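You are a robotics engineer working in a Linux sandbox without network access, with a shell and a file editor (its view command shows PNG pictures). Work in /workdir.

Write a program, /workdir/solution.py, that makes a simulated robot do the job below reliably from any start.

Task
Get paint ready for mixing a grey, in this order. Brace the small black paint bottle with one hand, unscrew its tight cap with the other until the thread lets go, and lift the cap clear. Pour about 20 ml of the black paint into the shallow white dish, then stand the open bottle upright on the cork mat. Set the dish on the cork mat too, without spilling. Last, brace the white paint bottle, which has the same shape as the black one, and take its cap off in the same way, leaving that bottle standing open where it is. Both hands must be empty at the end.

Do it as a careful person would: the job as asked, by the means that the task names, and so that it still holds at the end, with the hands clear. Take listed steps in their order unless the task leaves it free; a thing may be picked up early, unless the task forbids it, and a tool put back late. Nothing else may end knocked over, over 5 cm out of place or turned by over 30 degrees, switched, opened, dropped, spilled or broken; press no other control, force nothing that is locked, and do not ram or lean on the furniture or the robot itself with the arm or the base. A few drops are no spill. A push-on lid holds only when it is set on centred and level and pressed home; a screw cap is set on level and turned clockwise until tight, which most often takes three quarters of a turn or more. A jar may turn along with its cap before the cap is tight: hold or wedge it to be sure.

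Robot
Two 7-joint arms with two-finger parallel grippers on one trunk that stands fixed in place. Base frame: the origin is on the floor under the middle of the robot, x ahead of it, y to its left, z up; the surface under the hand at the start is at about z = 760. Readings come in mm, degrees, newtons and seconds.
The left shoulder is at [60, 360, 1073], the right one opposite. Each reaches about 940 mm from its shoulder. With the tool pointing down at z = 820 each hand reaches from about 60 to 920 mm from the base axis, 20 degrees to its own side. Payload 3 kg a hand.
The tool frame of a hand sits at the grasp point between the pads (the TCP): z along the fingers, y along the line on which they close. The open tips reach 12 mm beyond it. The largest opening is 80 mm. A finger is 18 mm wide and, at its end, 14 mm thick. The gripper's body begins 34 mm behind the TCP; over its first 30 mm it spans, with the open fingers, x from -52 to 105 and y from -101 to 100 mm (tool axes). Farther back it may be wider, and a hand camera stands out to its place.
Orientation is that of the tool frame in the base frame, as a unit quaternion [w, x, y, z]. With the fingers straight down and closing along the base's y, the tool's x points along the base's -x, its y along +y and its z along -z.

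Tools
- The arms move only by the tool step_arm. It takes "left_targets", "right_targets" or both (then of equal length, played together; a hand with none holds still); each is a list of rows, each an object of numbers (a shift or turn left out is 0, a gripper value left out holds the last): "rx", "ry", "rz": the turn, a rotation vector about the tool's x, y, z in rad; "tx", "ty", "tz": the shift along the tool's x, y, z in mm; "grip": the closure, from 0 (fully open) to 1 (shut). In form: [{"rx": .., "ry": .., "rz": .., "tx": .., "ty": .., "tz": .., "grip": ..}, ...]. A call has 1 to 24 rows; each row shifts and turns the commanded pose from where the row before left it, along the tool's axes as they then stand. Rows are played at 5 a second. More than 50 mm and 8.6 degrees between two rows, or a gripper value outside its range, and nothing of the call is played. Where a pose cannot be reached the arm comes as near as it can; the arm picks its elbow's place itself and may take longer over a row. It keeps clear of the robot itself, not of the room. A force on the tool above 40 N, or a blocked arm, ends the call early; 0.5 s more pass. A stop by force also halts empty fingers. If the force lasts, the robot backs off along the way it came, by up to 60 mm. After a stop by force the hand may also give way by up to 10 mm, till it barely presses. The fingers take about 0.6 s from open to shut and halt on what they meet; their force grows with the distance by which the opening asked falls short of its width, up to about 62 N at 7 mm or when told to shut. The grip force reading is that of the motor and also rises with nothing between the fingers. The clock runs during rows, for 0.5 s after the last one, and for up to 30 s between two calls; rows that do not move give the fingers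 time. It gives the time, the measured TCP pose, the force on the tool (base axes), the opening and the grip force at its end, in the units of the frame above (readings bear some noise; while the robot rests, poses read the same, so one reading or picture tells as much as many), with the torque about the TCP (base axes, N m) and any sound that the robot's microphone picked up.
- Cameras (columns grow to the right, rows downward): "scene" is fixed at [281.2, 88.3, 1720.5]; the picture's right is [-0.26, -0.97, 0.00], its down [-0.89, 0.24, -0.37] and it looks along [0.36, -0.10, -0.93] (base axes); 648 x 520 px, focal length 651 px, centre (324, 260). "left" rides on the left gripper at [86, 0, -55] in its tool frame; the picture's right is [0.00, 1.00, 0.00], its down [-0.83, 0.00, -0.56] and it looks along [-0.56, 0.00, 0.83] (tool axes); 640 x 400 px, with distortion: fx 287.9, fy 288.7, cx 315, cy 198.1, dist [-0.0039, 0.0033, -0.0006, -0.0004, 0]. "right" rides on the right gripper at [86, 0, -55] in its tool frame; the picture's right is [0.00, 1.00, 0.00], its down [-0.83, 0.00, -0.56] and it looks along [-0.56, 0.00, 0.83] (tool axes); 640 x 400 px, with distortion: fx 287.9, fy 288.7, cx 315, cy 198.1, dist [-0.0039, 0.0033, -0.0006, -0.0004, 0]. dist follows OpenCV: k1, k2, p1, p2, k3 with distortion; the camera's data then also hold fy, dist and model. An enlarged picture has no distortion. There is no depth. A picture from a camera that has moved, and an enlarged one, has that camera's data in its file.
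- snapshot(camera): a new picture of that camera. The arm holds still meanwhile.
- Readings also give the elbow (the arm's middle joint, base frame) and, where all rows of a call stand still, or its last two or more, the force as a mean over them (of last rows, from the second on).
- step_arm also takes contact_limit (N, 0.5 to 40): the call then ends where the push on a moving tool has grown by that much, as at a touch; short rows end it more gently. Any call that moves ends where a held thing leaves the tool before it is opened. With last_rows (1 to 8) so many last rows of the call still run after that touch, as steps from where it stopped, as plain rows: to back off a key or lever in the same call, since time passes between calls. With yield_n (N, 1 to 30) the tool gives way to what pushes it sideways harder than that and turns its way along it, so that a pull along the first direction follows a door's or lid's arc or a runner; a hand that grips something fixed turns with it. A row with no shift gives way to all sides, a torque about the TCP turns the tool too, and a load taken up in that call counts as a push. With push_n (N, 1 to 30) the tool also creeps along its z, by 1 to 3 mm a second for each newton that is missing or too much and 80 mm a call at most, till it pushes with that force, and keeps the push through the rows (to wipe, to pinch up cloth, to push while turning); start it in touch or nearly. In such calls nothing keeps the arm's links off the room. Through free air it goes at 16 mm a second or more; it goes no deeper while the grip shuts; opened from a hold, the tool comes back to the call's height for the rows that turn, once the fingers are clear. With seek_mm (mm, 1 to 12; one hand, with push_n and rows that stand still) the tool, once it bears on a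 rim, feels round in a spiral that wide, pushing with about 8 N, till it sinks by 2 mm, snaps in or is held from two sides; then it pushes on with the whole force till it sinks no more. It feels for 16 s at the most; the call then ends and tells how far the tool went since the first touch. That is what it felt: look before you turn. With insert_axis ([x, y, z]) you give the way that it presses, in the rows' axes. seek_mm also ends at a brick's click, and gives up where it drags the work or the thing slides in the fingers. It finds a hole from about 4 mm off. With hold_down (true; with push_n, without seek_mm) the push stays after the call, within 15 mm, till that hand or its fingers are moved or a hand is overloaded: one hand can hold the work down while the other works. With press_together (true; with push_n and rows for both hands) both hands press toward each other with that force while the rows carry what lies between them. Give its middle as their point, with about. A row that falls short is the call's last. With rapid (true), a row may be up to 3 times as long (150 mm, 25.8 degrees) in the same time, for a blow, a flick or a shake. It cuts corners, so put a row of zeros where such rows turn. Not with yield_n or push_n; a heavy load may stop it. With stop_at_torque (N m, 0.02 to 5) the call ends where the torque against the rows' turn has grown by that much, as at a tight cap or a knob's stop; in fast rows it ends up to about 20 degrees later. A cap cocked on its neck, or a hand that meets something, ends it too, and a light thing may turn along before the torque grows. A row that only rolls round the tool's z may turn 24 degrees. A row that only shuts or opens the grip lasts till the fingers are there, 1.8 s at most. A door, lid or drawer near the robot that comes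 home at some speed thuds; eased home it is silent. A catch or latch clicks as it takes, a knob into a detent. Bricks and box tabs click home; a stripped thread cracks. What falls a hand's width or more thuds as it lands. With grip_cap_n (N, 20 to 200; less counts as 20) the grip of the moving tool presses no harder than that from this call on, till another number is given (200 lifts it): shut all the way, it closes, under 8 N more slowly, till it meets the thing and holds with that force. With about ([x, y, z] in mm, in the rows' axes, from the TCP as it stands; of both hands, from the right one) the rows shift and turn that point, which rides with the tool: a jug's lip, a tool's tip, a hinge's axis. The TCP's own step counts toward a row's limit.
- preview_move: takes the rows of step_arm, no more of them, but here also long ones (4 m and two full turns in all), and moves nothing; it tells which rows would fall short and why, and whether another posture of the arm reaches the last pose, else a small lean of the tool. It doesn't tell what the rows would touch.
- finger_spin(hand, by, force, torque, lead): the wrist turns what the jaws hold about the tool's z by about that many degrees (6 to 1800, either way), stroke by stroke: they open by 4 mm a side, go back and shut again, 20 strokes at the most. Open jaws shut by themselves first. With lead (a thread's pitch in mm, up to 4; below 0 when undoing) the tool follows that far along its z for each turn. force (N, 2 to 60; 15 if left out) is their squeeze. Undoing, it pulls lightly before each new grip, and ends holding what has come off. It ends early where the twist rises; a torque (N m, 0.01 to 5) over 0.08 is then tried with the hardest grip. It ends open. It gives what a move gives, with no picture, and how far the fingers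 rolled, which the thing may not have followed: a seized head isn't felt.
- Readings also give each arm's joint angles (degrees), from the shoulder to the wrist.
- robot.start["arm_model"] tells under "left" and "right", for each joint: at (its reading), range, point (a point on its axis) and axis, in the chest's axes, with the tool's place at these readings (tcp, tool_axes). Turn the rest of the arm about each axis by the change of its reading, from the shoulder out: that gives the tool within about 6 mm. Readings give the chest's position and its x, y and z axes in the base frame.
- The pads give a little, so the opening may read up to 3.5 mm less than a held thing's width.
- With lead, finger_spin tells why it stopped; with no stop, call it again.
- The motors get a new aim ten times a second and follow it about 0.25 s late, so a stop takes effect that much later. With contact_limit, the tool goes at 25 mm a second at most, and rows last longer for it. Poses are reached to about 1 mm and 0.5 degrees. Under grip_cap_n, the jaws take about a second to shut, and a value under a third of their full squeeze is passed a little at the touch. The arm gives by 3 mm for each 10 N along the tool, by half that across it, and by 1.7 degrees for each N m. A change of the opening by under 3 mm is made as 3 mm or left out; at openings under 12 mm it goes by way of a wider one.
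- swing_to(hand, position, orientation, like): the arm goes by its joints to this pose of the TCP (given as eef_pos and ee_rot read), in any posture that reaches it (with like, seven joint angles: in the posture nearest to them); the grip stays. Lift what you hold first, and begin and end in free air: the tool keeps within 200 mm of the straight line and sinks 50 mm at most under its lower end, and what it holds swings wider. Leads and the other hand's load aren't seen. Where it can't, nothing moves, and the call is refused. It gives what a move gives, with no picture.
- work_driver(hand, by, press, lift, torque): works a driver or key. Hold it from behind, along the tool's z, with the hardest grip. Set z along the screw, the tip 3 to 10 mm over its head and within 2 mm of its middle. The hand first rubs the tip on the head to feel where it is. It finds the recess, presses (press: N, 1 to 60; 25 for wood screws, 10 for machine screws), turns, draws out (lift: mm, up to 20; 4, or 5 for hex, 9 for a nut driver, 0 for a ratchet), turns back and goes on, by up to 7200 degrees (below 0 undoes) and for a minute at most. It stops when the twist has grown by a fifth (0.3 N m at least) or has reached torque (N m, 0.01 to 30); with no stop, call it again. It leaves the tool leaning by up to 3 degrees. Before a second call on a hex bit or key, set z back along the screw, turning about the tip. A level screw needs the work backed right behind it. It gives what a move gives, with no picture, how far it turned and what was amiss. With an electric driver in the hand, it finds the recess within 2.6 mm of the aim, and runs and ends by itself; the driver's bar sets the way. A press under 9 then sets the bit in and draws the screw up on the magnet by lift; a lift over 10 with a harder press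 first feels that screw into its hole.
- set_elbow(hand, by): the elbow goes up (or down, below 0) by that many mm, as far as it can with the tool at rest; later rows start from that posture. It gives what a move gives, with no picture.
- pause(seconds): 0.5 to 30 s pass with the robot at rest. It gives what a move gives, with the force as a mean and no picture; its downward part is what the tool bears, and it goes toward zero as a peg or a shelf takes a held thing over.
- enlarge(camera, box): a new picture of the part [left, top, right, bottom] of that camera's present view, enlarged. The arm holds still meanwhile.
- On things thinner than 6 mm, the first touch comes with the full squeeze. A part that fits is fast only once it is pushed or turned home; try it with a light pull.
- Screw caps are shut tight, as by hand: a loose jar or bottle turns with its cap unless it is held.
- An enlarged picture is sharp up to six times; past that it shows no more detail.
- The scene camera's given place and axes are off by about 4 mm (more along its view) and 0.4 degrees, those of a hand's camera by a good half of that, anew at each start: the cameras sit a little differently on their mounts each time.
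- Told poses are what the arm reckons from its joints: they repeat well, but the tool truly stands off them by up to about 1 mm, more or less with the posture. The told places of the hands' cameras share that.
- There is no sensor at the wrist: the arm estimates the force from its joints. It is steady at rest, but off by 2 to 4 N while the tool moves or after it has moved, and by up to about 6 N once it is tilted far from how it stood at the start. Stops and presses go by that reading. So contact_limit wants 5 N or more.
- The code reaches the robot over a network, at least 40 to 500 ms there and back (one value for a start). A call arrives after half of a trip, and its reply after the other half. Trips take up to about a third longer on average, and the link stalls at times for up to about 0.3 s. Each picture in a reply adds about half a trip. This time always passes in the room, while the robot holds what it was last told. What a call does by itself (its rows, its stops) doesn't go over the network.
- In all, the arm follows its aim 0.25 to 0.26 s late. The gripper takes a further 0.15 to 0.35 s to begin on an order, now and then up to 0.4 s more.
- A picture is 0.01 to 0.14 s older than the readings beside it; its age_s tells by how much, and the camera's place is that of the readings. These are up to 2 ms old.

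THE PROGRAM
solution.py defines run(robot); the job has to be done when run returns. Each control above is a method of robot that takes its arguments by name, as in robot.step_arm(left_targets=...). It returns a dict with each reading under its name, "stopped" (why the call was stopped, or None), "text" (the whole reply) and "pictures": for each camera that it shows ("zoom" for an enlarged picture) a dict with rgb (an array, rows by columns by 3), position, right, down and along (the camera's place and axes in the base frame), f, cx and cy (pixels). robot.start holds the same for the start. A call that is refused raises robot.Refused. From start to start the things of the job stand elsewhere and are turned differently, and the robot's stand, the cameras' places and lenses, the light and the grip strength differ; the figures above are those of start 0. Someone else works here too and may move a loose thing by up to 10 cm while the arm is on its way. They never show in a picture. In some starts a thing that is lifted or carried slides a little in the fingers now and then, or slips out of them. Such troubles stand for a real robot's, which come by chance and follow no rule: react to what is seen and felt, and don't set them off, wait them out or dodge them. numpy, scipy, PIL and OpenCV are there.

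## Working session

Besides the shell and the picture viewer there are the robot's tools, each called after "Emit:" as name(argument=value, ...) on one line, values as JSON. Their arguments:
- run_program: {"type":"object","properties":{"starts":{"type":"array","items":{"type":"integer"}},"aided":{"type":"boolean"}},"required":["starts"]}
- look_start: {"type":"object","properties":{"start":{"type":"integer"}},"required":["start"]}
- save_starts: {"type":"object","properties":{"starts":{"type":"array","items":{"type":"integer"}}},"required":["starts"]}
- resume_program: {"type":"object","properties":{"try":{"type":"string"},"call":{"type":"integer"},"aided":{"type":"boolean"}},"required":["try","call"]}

Start 0 reads:
time_s: 0.0
left_eef_pos: [559.0, 373.6, 1038.3]
left_ee_rot: [0.001, -0.001, 1.0, 0.0]
left_wrist_force: [0.0, 0.0, 0.0]
left_wrist_torque: [0.0, 0.0, 0.0]
left_finger_gap: 80.0
left_grasp_force: 0.1
left_joint angles: [-2.5, -6.1, 0.9, 130.9, 0.1, 55.2, -1.5]
left_elbow: [108.1, 360.8, 1396.0]
right_eef_pos: [629.4, -205.8, 1095.9]
right_ee_rot: [0.0, 0.0, 1.0, 0.0]
right_wrist_force: [0.0, 0.0, 0.0]
right_wrist_torque: [0.0, 0.0, 0.0]
right_finger_gap: 80.0
right_grasp_force: 0.1
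right_joint angles: [10.0, 6.3, 5.4, 106.9, -0.6, 66.8, 15.6]
right_elbow: [172.8, -332.0, 1378.1]
chest position: [0.0, -0.0, 1073.1]
chest axes: [[1.0, 0.0004, 0.0], [-0.0004, 1.0, 0.0], [0.0, 0.0, 1.0]]
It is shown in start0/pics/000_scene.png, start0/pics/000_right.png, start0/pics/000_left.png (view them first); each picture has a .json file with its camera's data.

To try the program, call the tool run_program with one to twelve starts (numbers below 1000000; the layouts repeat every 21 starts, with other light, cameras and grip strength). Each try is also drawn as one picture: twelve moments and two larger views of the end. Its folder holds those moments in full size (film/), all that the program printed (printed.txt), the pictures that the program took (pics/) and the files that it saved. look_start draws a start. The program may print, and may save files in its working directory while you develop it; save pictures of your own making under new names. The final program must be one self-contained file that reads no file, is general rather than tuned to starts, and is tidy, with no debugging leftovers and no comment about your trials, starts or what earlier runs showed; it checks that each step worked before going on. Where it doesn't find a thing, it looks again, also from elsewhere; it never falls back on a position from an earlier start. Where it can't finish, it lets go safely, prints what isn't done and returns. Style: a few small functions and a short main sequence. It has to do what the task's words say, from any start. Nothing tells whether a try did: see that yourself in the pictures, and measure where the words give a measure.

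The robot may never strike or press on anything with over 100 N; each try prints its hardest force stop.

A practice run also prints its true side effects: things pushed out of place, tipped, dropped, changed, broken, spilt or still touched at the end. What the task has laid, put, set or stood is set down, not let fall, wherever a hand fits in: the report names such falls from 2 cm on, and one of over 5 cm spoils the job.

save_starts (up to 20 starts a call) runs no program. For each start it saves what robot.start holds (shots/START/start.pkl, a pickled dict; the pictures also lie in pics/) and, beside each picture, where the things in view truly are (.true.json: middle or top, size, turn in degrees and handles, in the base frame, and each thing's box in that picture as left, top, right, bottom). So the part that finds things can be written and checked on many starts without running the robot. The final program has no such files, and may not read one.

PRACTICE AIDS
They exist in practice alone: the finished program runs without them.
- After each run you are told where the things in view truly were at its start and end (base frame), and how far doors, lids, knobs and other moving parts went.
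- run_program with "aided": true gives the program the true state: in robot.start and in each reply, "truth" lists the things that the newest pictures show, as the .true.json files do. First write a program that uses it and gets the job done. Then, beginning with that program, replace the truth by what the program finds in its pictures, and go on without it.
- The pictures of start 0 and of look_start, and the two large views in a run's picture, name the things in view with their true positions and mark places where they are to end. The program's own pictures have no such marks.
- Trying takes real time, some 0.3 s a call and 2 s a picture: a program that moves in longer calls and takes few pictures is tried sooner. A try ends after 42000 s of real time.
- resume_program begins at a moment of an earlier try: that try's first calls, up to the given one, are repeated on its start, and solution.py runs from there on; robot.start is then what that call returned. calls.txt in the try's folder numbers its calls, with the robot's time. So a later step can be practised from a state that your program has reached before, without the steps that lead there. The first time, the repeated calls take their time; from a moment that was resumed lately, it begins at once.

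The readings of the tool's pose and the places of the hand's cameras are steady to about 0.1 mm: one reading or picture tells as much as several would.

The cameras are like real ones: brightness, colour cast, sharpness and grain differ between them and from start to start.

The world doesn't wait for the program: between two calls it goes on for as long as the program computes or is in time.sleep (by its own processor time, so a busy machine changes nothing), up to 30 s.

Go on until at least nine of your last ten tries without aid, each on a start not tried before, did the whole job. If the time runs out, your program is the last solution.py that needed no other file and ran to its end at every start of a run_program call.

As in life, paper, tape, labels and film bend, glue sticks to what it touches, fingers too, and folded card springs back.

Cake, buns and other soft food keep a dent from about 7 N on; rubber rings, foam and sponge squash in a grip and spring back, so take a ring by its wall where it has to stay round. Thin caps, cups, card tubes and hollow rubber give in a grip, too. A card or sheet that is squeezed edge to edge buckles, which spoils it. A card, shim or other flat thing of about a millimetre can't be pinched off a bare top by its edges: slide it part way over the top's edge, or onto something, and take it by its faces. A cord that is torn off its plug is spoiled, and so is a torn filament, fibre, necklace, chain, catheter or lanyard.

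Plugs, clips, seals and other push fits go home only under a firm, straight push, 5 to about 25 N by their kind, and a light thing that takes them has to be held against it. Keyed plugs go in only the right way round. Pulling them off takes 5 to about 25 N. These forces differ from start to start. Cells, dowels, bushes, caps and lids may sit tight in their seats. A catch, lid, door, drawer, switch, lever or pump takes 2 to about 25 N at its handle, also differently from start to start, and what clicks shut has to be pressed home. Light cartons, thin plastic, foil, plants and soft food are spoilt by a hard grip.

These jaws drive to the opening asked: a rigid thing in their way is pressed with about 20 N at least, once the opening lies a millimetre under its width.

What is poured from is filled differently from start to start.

```bash
cd /workdir; ls -laR . | head -50; cat start0/pics/*.json; nproc; free -g; python3 -c "import cv2, numpy, scipy; print(cv2.__version__, numpy.__version__, scipy.__version__)"
```

```text
.:
total 16
drwxr-xr-x  4 agent agent 4096 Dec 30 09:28 .
drwxr-xr-x 22 root  root  4096 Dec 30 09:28 ..
drwxr-xr-x  2 agent agent 4096 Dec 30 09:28 pics
drwxr-xr-x  3 agent agent 4096 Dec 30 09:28 start0

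./pics:
total 8
drwxr-xr-x 2 agent agent 4096 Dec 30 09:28 .
drwxr-xr-x 4 agent agent 4096 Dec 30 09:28 ..

./start0:
total 12
drwxr-xr-x 3 agent agent 4096 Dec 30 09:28 .
drwxr-xr-x 4 agent agent 4096 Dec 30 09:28 ..
drwxr-xr-x 2 agent agent 4096 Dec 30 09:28 pics

./start0/pics:
total 1356
drwxr-xr-x 2 agent agent   4096 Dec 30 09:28 .
drwxr-xr-x 3 agent agent   4096 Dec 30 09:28 ..
-rw-r--r-- 1 agent agent    274 Jan  1  1970 000_left.json
-rw-r--r-- 1 agent agent 367579 Jan  1  1970 000_left.png
-rw-r--r-- 1 agent agent    275 Jan  1  1970 000_right.json
-rw-r--r-- 1 agent agent 379461 Jan  1  1970 000_right.png
-rw-r--r-- 1 agent agent    195 Jan  1  1970 000_scene.json
-rw-r--r-- 1 agent agent 616786 Jan  1  1970 000_scene.png
{"position": [472.5, 373.4, 1092.5], "right": [-0.0012, 1.0, -0.0005], "down": [0.8273, 0.0013, 0.5618], "along": [0.5618, 0.0003, -0.8273], "f": 287.9, "cx": 315.0, "cy": 198.1, "fy": 288.7, "dist": [-0.0039, 0.0033, -0.0006, -0.0004, 0], "model": "radial", "age_s": 0.045}{"position": [543.7, -206.8, 1150.5], "right": [0.0001, 1.0, -0.0001], "down": [0.8282, 0.0001, 0.5604], "along": [0.5604, -0.0001, -0.8282], "f": 287.9, "cx": 315.0, "cy": 198.1, "fy": 288.7, "dist": [-0.0039, 0.0033, -0.0006, -0.0004, 0], "model": "radial", "age_s": 0.014}{"position": [281.2, 88.3, 1720.5], "right": [-0.2614, -0.9652, 0.0], "down": [-0.8948, 0.2423, -0.3749], "along": [0.3618, -0.098, -0.9271], "f": 651.2, "cx": 324.0, "cy": 260.0, "age_s": 0.094}2
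               total        used        free      shared  buff/cache   available
Mem:               3           0           3           0           0           3
Swap:              0           0           0
4.12.0 2.3.5 1.16.1
```

View /workdir/start0/pics/000_scene.png

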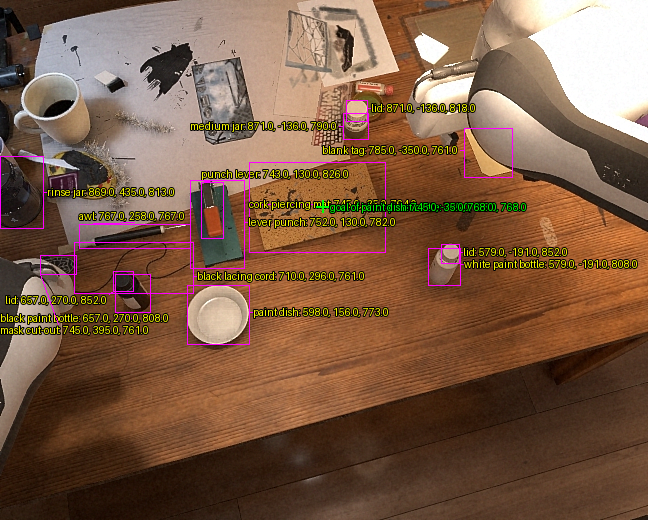

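View /workdir/start0/pics/000_right.png

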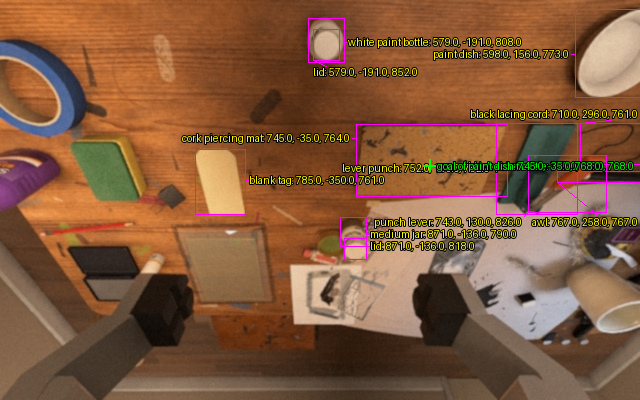

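View /workdir/start0/pics/000_left.png

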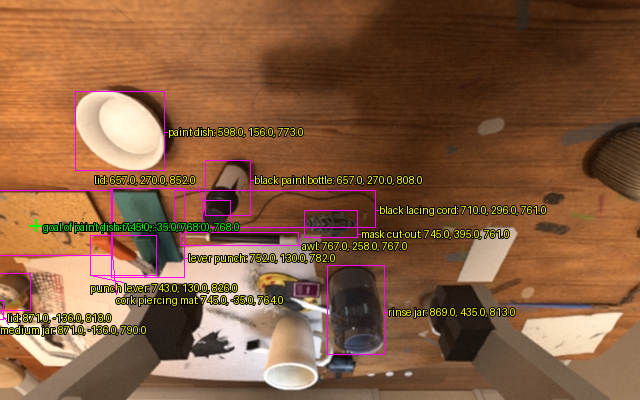

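Emit:
save_starts(starts=[0,1,2,3,4,5,6,7,8,9,10,11,12,13,14,15,16,17,18,19])

```text
shots/0: start.pkl, pics/000_scene.true.json, pics/000_right.true.json, pics/000_left.true.json
shots/1: start.pkl, pics/000_scene.true.json, pics/000_right.true.json, pics/000_left.true.json
shots/2: start.pkl, pics/000_scene.true.json, pics/000_right.true.json, pics/000_left.true.json
shots/3: start.pkl, pics/000_scene.true.json, pics/000_right.true.json, pics/000_left.true.json
shots/4: start.pkl, pics/000_scene.true.json, pics/000_right.true.json, pics/000_left.true.json
shots/5: start.pkl, pics/000_scene.true.json, pics/000_right.true.json, pics/000_left.true.json
shots/6: start.pkl, pics/000_scene.true.json, pics/000_right.true.json, pics/000_left.true.json
shots/7: start.pkl, pics/000_scene.true.json, pics/000_right.true.json, pics/000_left.true.json
shots/8: start.pkl, pics/000_scene.true.json, pics/000_right.true.json, pics/000_left.true.json
shots/9: start.pkl, pics/000_scene.true.json, pics/000_right.true.json, pics/000_left.true.json
shots/10: start.pkl, pics/000_scene.true.json, pics/000_right.true.json, pics/000_left.true.json
shots/11: start.pkl, pics/000_scene.true.json, pics/000_right.true.json, pics/000_left.true.json
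shots/12: start.pkl, pics/000_scene.true.json, pics/000_right.true.json, pics/000_left.true.json
shots/13: start.pkl, pics/000_scene.true.json, pics/000_right.true.json, pics/000_left.true.json
shots/14: start.pkl, pics/000_scene.true.json, pics/000_right.true.json, pics/000_left.true.json
shots/15: start.pkl, pics/000_scene.true.json, pics/000_right.true.json, pics/000_left.true.json
shots/16: start.pkl, pics/000_scene.true.json, pics/000_right.true.json, pics/000_left.true.json
shots/17: start.pkl, pics/000_scene.true.json, pics/000_right.true.json, pics/000_left.true.json
shots/18: start.pkl, pics/000_scene.true.json, pics/000_right.true.json, pics/000_left.true.json
shots/19: start.pkl, pics/000_scene.true.json, pics/000_right.true.json, pics/000_left.true.json
```

```bash
cd /workdir; ls -R shots/0; cat shots/0/pics/000_scene.true.json; python3 -c "
import pickle
s=pickle.load(open('shots/0/start.pkl','rb'))
for k,v in s.items():
    if k=='pictures':
        for c,p in v.items(): print(c,{a:(b if a!='rgb' else b.shape) for a,b in p.items()})
    else: print(k,repr(v))
"
```

```text
shots/0:
pics
start.pkl

shots/0/pics:
000_left.json
000_left.png
000_left.true.json
000_right.json
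000_right.png
000_right.true.json
000_scene.json
000_scene.png
000_scene.true.json
{"time_s": 0.0, "things": [{"name": "black paint bottle", "centre": [657.0, 270.0, 808.0], "size": [35.0, 35.0, 96.0], "yaw": 141.0, "tilt": 0, "foot_top_z": [760.0, 856.0], "box": [115, 274, 150, 312]}, {"name": "paint dish", "centre": [598.0, 156.0, 773.0], "size": [92.0, 90.0, 25.0], "yaw": 6.0, "tilt": 0, "foot_top_z": [760.0, 785.0], "box": [187, 285, 249, 344]}, {"name": "cork piercing mat", "top": [745.0, -35.0, 768.0], "size": [200.0, 114.0], "yaw": 90.0}, {"name": "white paint bottle", "centre": [579.0, -191.0, 808.0], "size": [35.0, 35.0, 96.0], "yaw": 122.0, "tilt": 0, "foot_top_z": [760.0, 856.0], "box": [428, 248, 460, 285]}, {"name": "lid", "centre": [657.0, 270.0, 852.0], "size": [24.0, 24.0, 16.0], "yaw": 141.0, "tilt": 0, "foot_top_z": [844.0, 860.0], "box": [113, 271, 133, 291]}, {"name": "lid", "centre": [579.0, -191.0, 852.0], "size": [24.0, 24.0, 16.0], "yaw": 122.0, "tilt": 0, "foot_top_z": [844.0, 860.0], "box": [441, 244, 459, 263]}, {"name": "black lacing cord", "centre": [710.0, 296.0, 761.0], "corners": [[702.0, 452.0, 761.0], [700.0, 178.0, 761.0], [744.0, 219.0, 761.0], [704.0, 454.0, 761.0]], "top_z": 761.0, "box": [74, 242, 193, 293]}, {"name": "mask cut-out", "centre": [745.0, 395.0, 761.0], "size": [51.0, 76.0, 1.0], "yaw": -180.0, "tilt": 0, "foot_top_z": [760.0, 761.0], "box": [40, 255, 76, 274]}, {"name": "awl", "centre": [767.0, 258.0, 767.0], "size": [176.0, 14.0, 14.0], "yaw": -93.0, "tilt": 9, "foot_top_z": [759.0, 775.0], "box": [79, 224, 190, 248]}, {"name": "punch lever", "centre": [743.0, 130.0, 826.0], "handles": [[716.0, 130.0, 844.0]], "moves": "turns", "axis": [0.0, -1.0, 0.0], "pivot": [807.0, 130.0, 797.0], "now": -0.0, "shut_open": [0.0, 24.0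], "box": [201, 182, 223, 238]}, {"name": "lid", "centre": [871.0, -136.0, 818.0], "size": [34.0, 34.0, 12.0], "yaw": -120.0, "tilt": 0, "foot_top_z": [812.0, 824.0], "box": [346, 100, 367, 121]}, {"name": "cork piercing mat", "centre": [745.0, -35.0, 764.0], "size": [200.0, 115.0, 8.0], "yaw": 90.0, "tilt": 0, "foot_top_z": [760.0, 768.0], "box": [249, 162, 385, 252]}, {"name": "rinse jar", "centre": [869.0, 435.0, 813.0], "size": [80.0, 78.0, 106.0], "yaw": 90.0, "tilt": 0, "foot_top_z": [760.0, 866.0], "box": [0, 156, 43, 228]}, {"name": "blank tag", "centre": [785.0, -350.0, 761.0], "size": [60.0, 120.0, 1.0], "yaw": 90.0, "tilt": 0, "foot_top_z": [760.0, 761.0], "box": [464, 128, 512, 177]}, {"name": "medium jar", "centre": [871.0, -136.0, 790.0], "size": [41.0, 41.0, 60.0], "yaw": -120.0, "tilt": 0, "foot_top_z": [760.0, 820.0], "box": [343, 113, 368, 139]}, {"name": "lever punch", "centre": [752.0, 130.0, 782.0], "size": [62.0, 134.0, 43.0], "yaw": 90.0, "tilt": 0, "foot_top_z": [760.0, 803.0], "box": [190, 180, 244, 268]}]}stopped None
text 'time_s: 0.0\nleft_eef_pos: [559.0, 373.6, 1038.3]\nleft_ee_rot: [0.001, -0.001, 1.0, 0.0]\nleft_wrist_force: [0.0, 0.0, 0.0]\nleft_wrist_torque: [0.0, 0.0, 0.0]\nleft_finger_gap: 80.0\nleft_grasp_force: 0.1\nleft_joint angles: [-2.5, -6.1, 0.9, 130.9, 0.1, 55.2, -1.5]\nleft_elbow: [108.1, 360.8, 1396.0]\nright_eef_pos: [629.4, -205.8, 1095.9]\nright_ee_rot: [0.0, 0.0, 1.0, 0.0]\nright_wrist_force: [0.0, 0.0, 0.0]\nright_wrist_torque: [0.0, 0.0, 0.0]\nright_finger_gap: 80.0\nright_grasp_force: 0.1\nright_joint angles: [10.0, 6.3, 5.4, 106.9, -0.6, 66.8, 15.6]\nright_elbow: [172.8, -332.0, 1378.1]\nchest position: [0.0, -0.0, 1073.1]\nchest axes: [[1.0, 0.0004, 0.0], [-0.0004, 1.0, 0.0], [0.0, 0.0, 1.0]]'
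time_s 0.0
left_eef_pos [559.0, 373.6, 1038.3]
left_ee_rot [0.001, -0.001, 1.0, 0.0]
left_wrist_force [0.0, 0.0, 0.0]
left_wrist_torque [0.0, 0.0, 0.0]
left_finger_gap 80.0
left_grasp_force 0.1
left_joint angles [-2.5, -6.1, 0.9, 130.9, 0.1, 55.2, -1.5]
left_elbow [108.1, 360.8, 1396.0]
right_eef_pos [629.4, -205.8, 1095.9]
right_ee_rot [0.0, 0.0, 1.0, 0.0]
right_wrist_force [0.0, 0.0, 0.0]
right_wrist_torque [0.0, 0.0, 0.0]
right_finger_gap 80.0
right_grasp_force 0.1
right_joint angles [10.0, 6.3, 5.4, 106.9, -0.6, 66.8, 15.6]
right_elbow [172.8, -332.0, 1378.1]
chest position [0.0, -0.0, 1073.1]
chest axes [[1.0, 0.0004, 0.0], [-0.0004, 1.0, 0.0], [0.0, 0.0, 1.0]]
scene {'position': array([ 281.2,   88.3, 1720.5]), 'right': array([-0.2614, -0.9652,  0.    ]), 'down': array([-0.8948,  0.2423, -0.3749]), 'along': array([ 0.3618, -0.098 , -0.9271]), 'f': 651.2, 'cx': 324.0, 'cy': 260.0, 'age_s': 0.094, 'rgb': (520, 648, 3)}
right {'position': array([ 543.7, -206.8, 1150.5]), 'right': array([ 1.e-04,  1.e+00, -1.e-04]), 'down': array([8.282e-01, 1.000e-04, 5.604e-01]), 'along': array([ 5.604e-01, -1.000e-04, -8.282e-01]), 'f': 287.9, 'cx': 315.0, 'cy': 198.1, 'fy': 288.7, 'dist': array([-0.0039,  0.0033, -0.0006, -0.0004,  0.    ]), 'model': 'radial', 'age_s': 0.014, 'rgb': (400, 640, 3)}
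left {'position': array([ 472.5,  373.4, 1092.5]), 'right': array([-1.2e-03,  1.0e+00, -5.0e-04]), 'down': array([0.8273, 0.0013, 0.5618]), 'along': array([ 5.618e-01,  3.000e-04, -8.273e-01]), 'f': 287.9, 'cx': 315.0, 'cy': 198.1, 'fy': 288.7, 'dist': array([-0.0039,  0.0033, -0.0006, -0.0004,  0.    ]), 'model': 'radial', 'age_s': 0.045, 'rgb': (400, 640, 3)}
arm_model {'left': {'at': [-2.45, -6.13, 0.91, 130.85, 0.14, 55.19, -1.53], 'range': [[-164.0, 164.0], [-99.0, 99.0], [-164.0, 164.0], [6.0, 174.0], [-164.0, 164.0], [-33.0, 179.0], [-209.0, 119.0]], 'point': [[60.0, 360.0, 0.0], [60.0, 360.0, 0.0], [26.3, 358.6, 314.2], [108.3, 360.8, 323.0], [470.8, 370.8, 172.1], [470.8, 370.8, 172.1], [558.9, 373.3, 65.2]], 'axis': [[0.0, 0.0, -1.0], [-0.0428, 0.9991, 0.0], [0.1067, 0.0046, -0.9943], [-0.027, 0.9996, 0.0017], [-0.8216, -0.0232, 0.5696], [-0.0284, 0.9996, -0.0003], [-0.0015, 0.0003, 1.0]], 'slides': [False, False, False, False, False, False, False], 'tcp': [559.0, 373.3, -34.8], 'tool_axes': [[-1.0, -0.0018, -0.0015], [-0.0018, 1.0, -0.0003], [0.0015, -0.0003, -1.0]]}, 'right': {'at': [9.99, 6.27, 5.37, 106.93, -0.64, 66.83, 15.56], 'range': [[-164.0, 164.0], [-99.0, 99.0], [-164.0, 164.0], [6.0, 174.0], [-164.0, 164.0], [-33.0, 179.0], [-209.0, 119.0]], 'point': [[60.0, -360.0, 0.0], [60.0, -360.0, 0.0], [94.0, -354.0, 314.1], [173.0, -332.2, 305.1], [544.6, -229.5, 229.9], [544.6, -229.5, 229.9], [629.4, -205.9, 122.9]], 'axis': [[0.0, 0.0, 1.0], [-0.1736, 0.9848, 0.0], [0.1075, 0.019, 0.994], [-0.2645, 0.9643, 0.0102], [0.8855, 0.247, -0.3934], [-0.2687, 0.9632, 0.0], [0.0001, 0.0001, -1.0]], 'slides': [False, False, False, False, False, False, False], 'tcp': [629.4, -205.9, 22.9], 'tool_axes': [[-1.0, -0.0004, -0.0001], [-0.0004, 1.0, 0.0001], [0.0001, 0.0001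, -1.0]]}}
```

Emit:
save_starts(starts=[20,21,22,23,24,25,26,27,28,29,30,31,32,33,34,35,36,37,38,39])

```text
shots/20: start.pkl, pics/000_scene.true.json, pics/000_right.true.json, pics/000_left.true.json
shots/21: start.pkl, pics/000_scene.true.json, pics/000_right.true.json, pics/000_left.true.json
shots/22: start.pkl, pics/000_scene.true.json, pics/000_right.true.json, pics/000_left.true.json
shots/23: start.pkl, pics/000_scene.true.json, pics/000_right.true.json, pics/000_left.true.json
shots/24: start.pkl, pics/000_scene.true.json, pics/000_right.true.json, pics/000_left.true.json
shots/25: start.pkl, pics/000_scene.true.json, pics/000_right.true.json, pics/000_left.true.json
shots/26: start.pkl, pics/000_scene.true.json, pics/000_right.true.json, pics/000_left.true.json
shots/27: start.pkl, pics/000_scene.true.json, pics/000_right.true.json, pics/000_left.true.json
shots/28: start.pkl, pics/000_scene.true.json, pics/000_right.true.json, pics/000_left.true.json
shots/29: start.pkl, pics/000_scene.true.json, pics/000_right.true.json, pics/000_left.true.json
shots/30: start.pkl, pics/000_scene.true.json, pics/000_right.true.json, pics/000_left.true.json
shots/31: start.pkl, pics/000_scene.true.json, pics/000_right.true.json, pics/000_left.true.json
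shots/32: start.pkl, pics/000_scene.true.json, pics/000_right.true.json, pics/000_left.true.json
shots/33: start.pkl, pics/000_scene.true.json, pics/000_right.true.json, pics/000_left.true.json
shots/34: start.pkl, pics/000_scene.true.json, pics/000_right.true.json, pics/000_left.true.json
shots/35: start.pkl, pics/000_scene.true.json, pics/000_right.true.json, pics/000_left.true.json
shots/36: start.pkl, pics/000_scene.true.json, pics/000_right.true.json, pics/000_left.true.json
shots/37: start.pkl, pics/000_scene.true.json, pics/000_right.true.json, pics/000_left.true.json
shots/38: start.pkl, pics/000_scene.true.json, pics/000_right.true.json, pics/000_left.true.json
shots/39: start.pkl, pics/000_scene.true.json, pics/000_right.true.json, pics/000_left.true.json
```

```bash
cd /workdir; cat > tab.py <<'E'
import pickle, json, numpy as np
for s in range(40):
    st=pickle.load(open(f'shots/{s}/start.pkl','rb'))
    th={}
    for c in ['scene','left','right']:
        for t in json.load(open(f'shots/{s}/pics/000_{c}.true.json'))['things']:
            if 'centre' in t and t['name']!='lid': th.setdefault(t['name'],t)
    f=lambda n:(('%4d %4d %3d'%tuple(th[n]['centre']))+' s%s y%d'%([int(v) for v in th[n]['size']],th[n]['yaw'])) if n in th else '-'
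    print(s,'B',f('black paint bottle'),'| W',f('white paint bottle'),'| D',f('paint dish'),'| M',f('cork piercing mat'))
E
python3 tab.py
python3 - <<'E'
from PIL import Image
for k in range(0,24,6):
    im=Image.new('RGB',(648*3,520*2))
    for i in range(6):
        im.paste(Image.open(f'/workdir/shots/{k+i}/pics/000_scene.png'),(648*(i%3),520*(i//3)))
    im.save(f'/workdir/pics/sheet{k}.png')
E
```

```text
0 B  657  270 808 s[35, 35, 96] y141 | W  579 -191 808 s[35, 35, 96] y122 | D  598  156 773 s[92, 90, 25] y6 | M  745  -35 764 s[200, 115, 8] y90
1 B  598  -86 808 s[35, 35, 96] y-137 | W  458  -42 808 s[35, 35, 96] y64 | D  468 -205 773 s[92, 90, 25] y-63 | M  745  -85 764 s[200, 115, 8] y90
2 B  590  173 808 s[35, 35, 96] y128 | W  578 -272 808 s[35, 35, 96] y59 | D  399 -150 773 s[92, 90, 25] y87 | M  695 -135 764 s[200, 115, 8] y90
3 B  396  264 808 s[35, 35, 96] y161 | W  602 -242 808 s[35, 35, 96] y104 | D  403  179 773 s[92, 90, 25] y-179 | M  695  -85 764 s[200, 115, 8] y90
4 B  399  246 808 s[35, 35, 96] y83 | W  399  -30 808 s[35, 35, 96] y117 | D  467  103 773 s[92, 90, 25] y-83 | M  695  -35 764 s[200, 115, 8] y90
5 B  571  -43 808 s[35, 35, 96] y119 | W  571 -210 808 s[35, 35, 96] y167 | D  535  270 773 s[92, 90, 25] y-52 | M -
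6 B  699  405 808 s[35, 35, 96] y-90 | W  620 -176 808 s[35, 35, 96] y-133 | D  511 -106 773 s[92, 90, 25] y-17 | M  795  -35 764 s[200, 115, 8] y90
7 B  429  310 808 s[35, 35, 96] y-144 | W  456 -262 808 s[35, 35, 96] y-71 | D  467  -35 773 s[92, 90, 25] y139 | M  745  -85 764 s[200, 115, 8] y90
8 B  620  168 808 s[35, 35, 96] y107 | W  699 -297 808 s[35, 35, 96] y89 | D  554   23 773 s[92, 90, 25] y140 | M  795  -35 764 s[200, 115, 8] y90
9 B  504  248 808 s[35, 35, 96] y-84 | W  720 -289 808 s[35, 35, 96] y39 | D  506 -113 773 s[92, 90, 25] y21 | M  795 -135 764 s[200, 115, 8] y90
10 B  600  -24 808 s[35, 35, 96] y-178 | W  577 -242 808 s[35, 35, 96] y120 | D  454   27 773 s[92, 90, 25] y49 | M -
11 B  546  103 808 s[35, 35, 96] y103 | W  383  -62 808 s[35, 35, 96] y80 | D  400  146 773 s[92, 90, 25] y87 | M  695  -35 764 s[200, 115, 8] y90
12 B  639  270 808 s[35, 35, 96] y-4 | W  486 -118 808 s[35, 35, 96] y-50 | D  658   18 773 s[92, 90, 25] y-179 | M  795  -85 764 s[200, 115, 8] y90
13 B  665  210 808 s[35, 35, 96] y-168 | W  501  -84 808 s[35, 35, 96] y8 | D  591 -269 773 s[92, 90, 25] y145 | M  795 -135 764 s[200, 115, 8] y90
14 B  548  344 808 s[35, 35, 96] y-147 | W  560 -221 808 s[35, 35, 96] y146 | D  636   85 773 s[92, 90, 25] y-50 | M  795  -35 764 s[200, 115, 8] y90
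15 B  541  103 808 s[35, 35, 96] y178 | W  492 -356 808 s[35, 35, 96] y-29 | D  635  231 773 s[92, 90, 25] y173 | M  795  -85 764 s[200, 115, 8] y90
16 B  457  144 808 s[35, 35, 96] y-137 | W  590 -327 808 s[35, 35, 96] y99 | D  547    2 773 s[92, 90, 25] y156 | M -
17 B  605  358 808 s[35, 35, 96] y-102 | W  527 -367 808 s[35, 35, 96] y36 | D  508  -48 773 s[92, 90, 25] y-174 | M  745  -85 764 s[200, 115, 8] y90
18 B  614  149 808 s[35, 35, 96] y126 | W  511 -137 808 s[35, 35, 96] y55 | D  565 -264 773 s[92, 90, 25] y105 | M  745 -135 764 s[200, 115, 8] y90
19 B  469  222 808 s[35, 35, 96] y62 | W  514 -121 808 s[35, 35, 96] y-38 | D  483   -6 773 s[92, 90, 25] y63 | M  695  -85 764 s[200, 115, 8] y90
20 B  576  341 808 s[35, 35, 96] y-2 | W  656 -154 808 s[35, 35, 96] y-168 | D  652  -24 773 s[92, 90, 25] y72 | M  795  -35 764 s[200, 115, 8] y90
21 B  657  270 808 s[35, 35, 96] y140 | W  579 -191 808 s[35, 35, 96] y122 | D  598  156 773 s[92, 90, 25] y6 | M  745  -35 764 s[200, 115, 8] y90
22 B  598  -86 808 s[35, 35, 96] y-137 | W  458  -42 808 s[35, 35, 96] y65 | D  468 -205 773 s[92, 90, 25] y-63 | M  745  -85 764 s[200, 115, 8] y90
23 B  590  173 808 s[35, 35, 96] y128 | W  578 -272 808 s[35, 35, 96] y59 | D  399 -150 773 s[92, 90, 25] y87 | M  695 -135 764 s[200, 115, 8] y90
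24 B  396  264 808 s[35, 35, 96] y161 | W  602 -242 808 s[35, 35, 96] y104 | D  403  179 773 s[92, 90, 25] y-179 | M  695  -85 764 s[200, 115, 8] y90
25 B  399  246 808 s[35, 35, 96] y83 | W  399  -30 808 s[35, 35, 96] y117 | D  467  103 773 s[92, 90, 25] y-83 | M  695  -35 764 s[200, 115, 8] y90
26 B  571  -43 808 s[35, 35, 96] y119 | W  571 -210 808 s[35, 35, 96] y167 | D  535  270 773 s[92, 90, 25] y-52 | M -
27 B  699  405 808 s[35, 35, 96] y-90 | W  620 -176 808 s[35, 35, 96] y-133 | D  511 -106 773 s[92, 90, 25] y-17 | M  795  -35 764 s[200, 115, 8] y90
28 B  429  310 808 s[35, 35, 96] y-144 | W  456 -262 808 s[35, 35, 96] y-71 | D  467  -35 773 s[92, 90, 25] y139 | M  745  -85 764 s[200, 115, 8] y90
29 B  620  168 808 s[35, 35, 96] y107 | W  699 -297 808 s[35, 35, 96] y90 | D  554   23 773 s[92, 90, 25] y140 | M -
30 B  504  248 808 s[35, 35, 96] y-84 | W  720 -289 808 s[35, 35, 96] y39 | D  506 -113 773 s[92, 90, 25] y21 | M  795 -135 764 s[200, 115, 8] y90
31 B  600  -24 808 s[35, 35, 96] y-178 | W  577 -242 808 s[35, 35, 96] y120 | D  454   27 773 s[92, 90, 25] y50 | M  695  -35 764 s[200, 115, 8] y90
32 B  546  103 808 s[35, 35, 96] y103 | W  383  -62 808 s[35, 35, 96] y80 | D  400  146 773 s[92, 90, 25] y87 | M  695  -35 764 s[200, 115, 8] y90
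33 B  639  270 808 s[35, 35, 96] y-4 | W  486 -118 808 s[35, 35, 96] y-50 | D  658   18 773 s[92, 90, 25] y-179 | M  795  -85 764 s[200, 115, 8] y90
34 B  665  210 808 s[35, 35, 96] y-168 | W  501  -84 808 s[35, 35, 96] y8 | D  591 -269 773 s[92, 90, 25] y145 | M  795 -135 764 s[200, 115, 8] y90
35 B  548  344 808 s[35, 35, 96] y-147 | W  560 -221 808 s[35, 35, 96] y146 | D  636   85 773 s[92, 90, 25] y-50 | M  795  -35 764 s[200, 115, 8] y90
36 B  541  103 808 s[35, 35, 96] y178 | W  492 -356 808 s[35, 35, 96] y-29 | D  635  231 773 s[92, 90, 25] y173 | M  795  -85 764 s[200, 115, 8] y90
37 B  457  144 808 s[35, 35, 96] y-137 | W  590 -327 808 s[35, 35, 96] y99 | D  547    2 773 s[92, 90, 25] y156 | M -
38 B  605  358 808 s[35, 35, 96] y-102 | W  527 -367 808 s[35, 35, 96] y36 | D  508  -48 773 s[92, 90, 25] y-174 | M  745  -85 764 s[200, 115, 8] y90
39 B  614  149 808 s[35, 35, 96] y126 | W  511 -137 808 s[35, 35, 96] y55 | D  565 -264 773 s[92, 90, 25] y105 | M -
```

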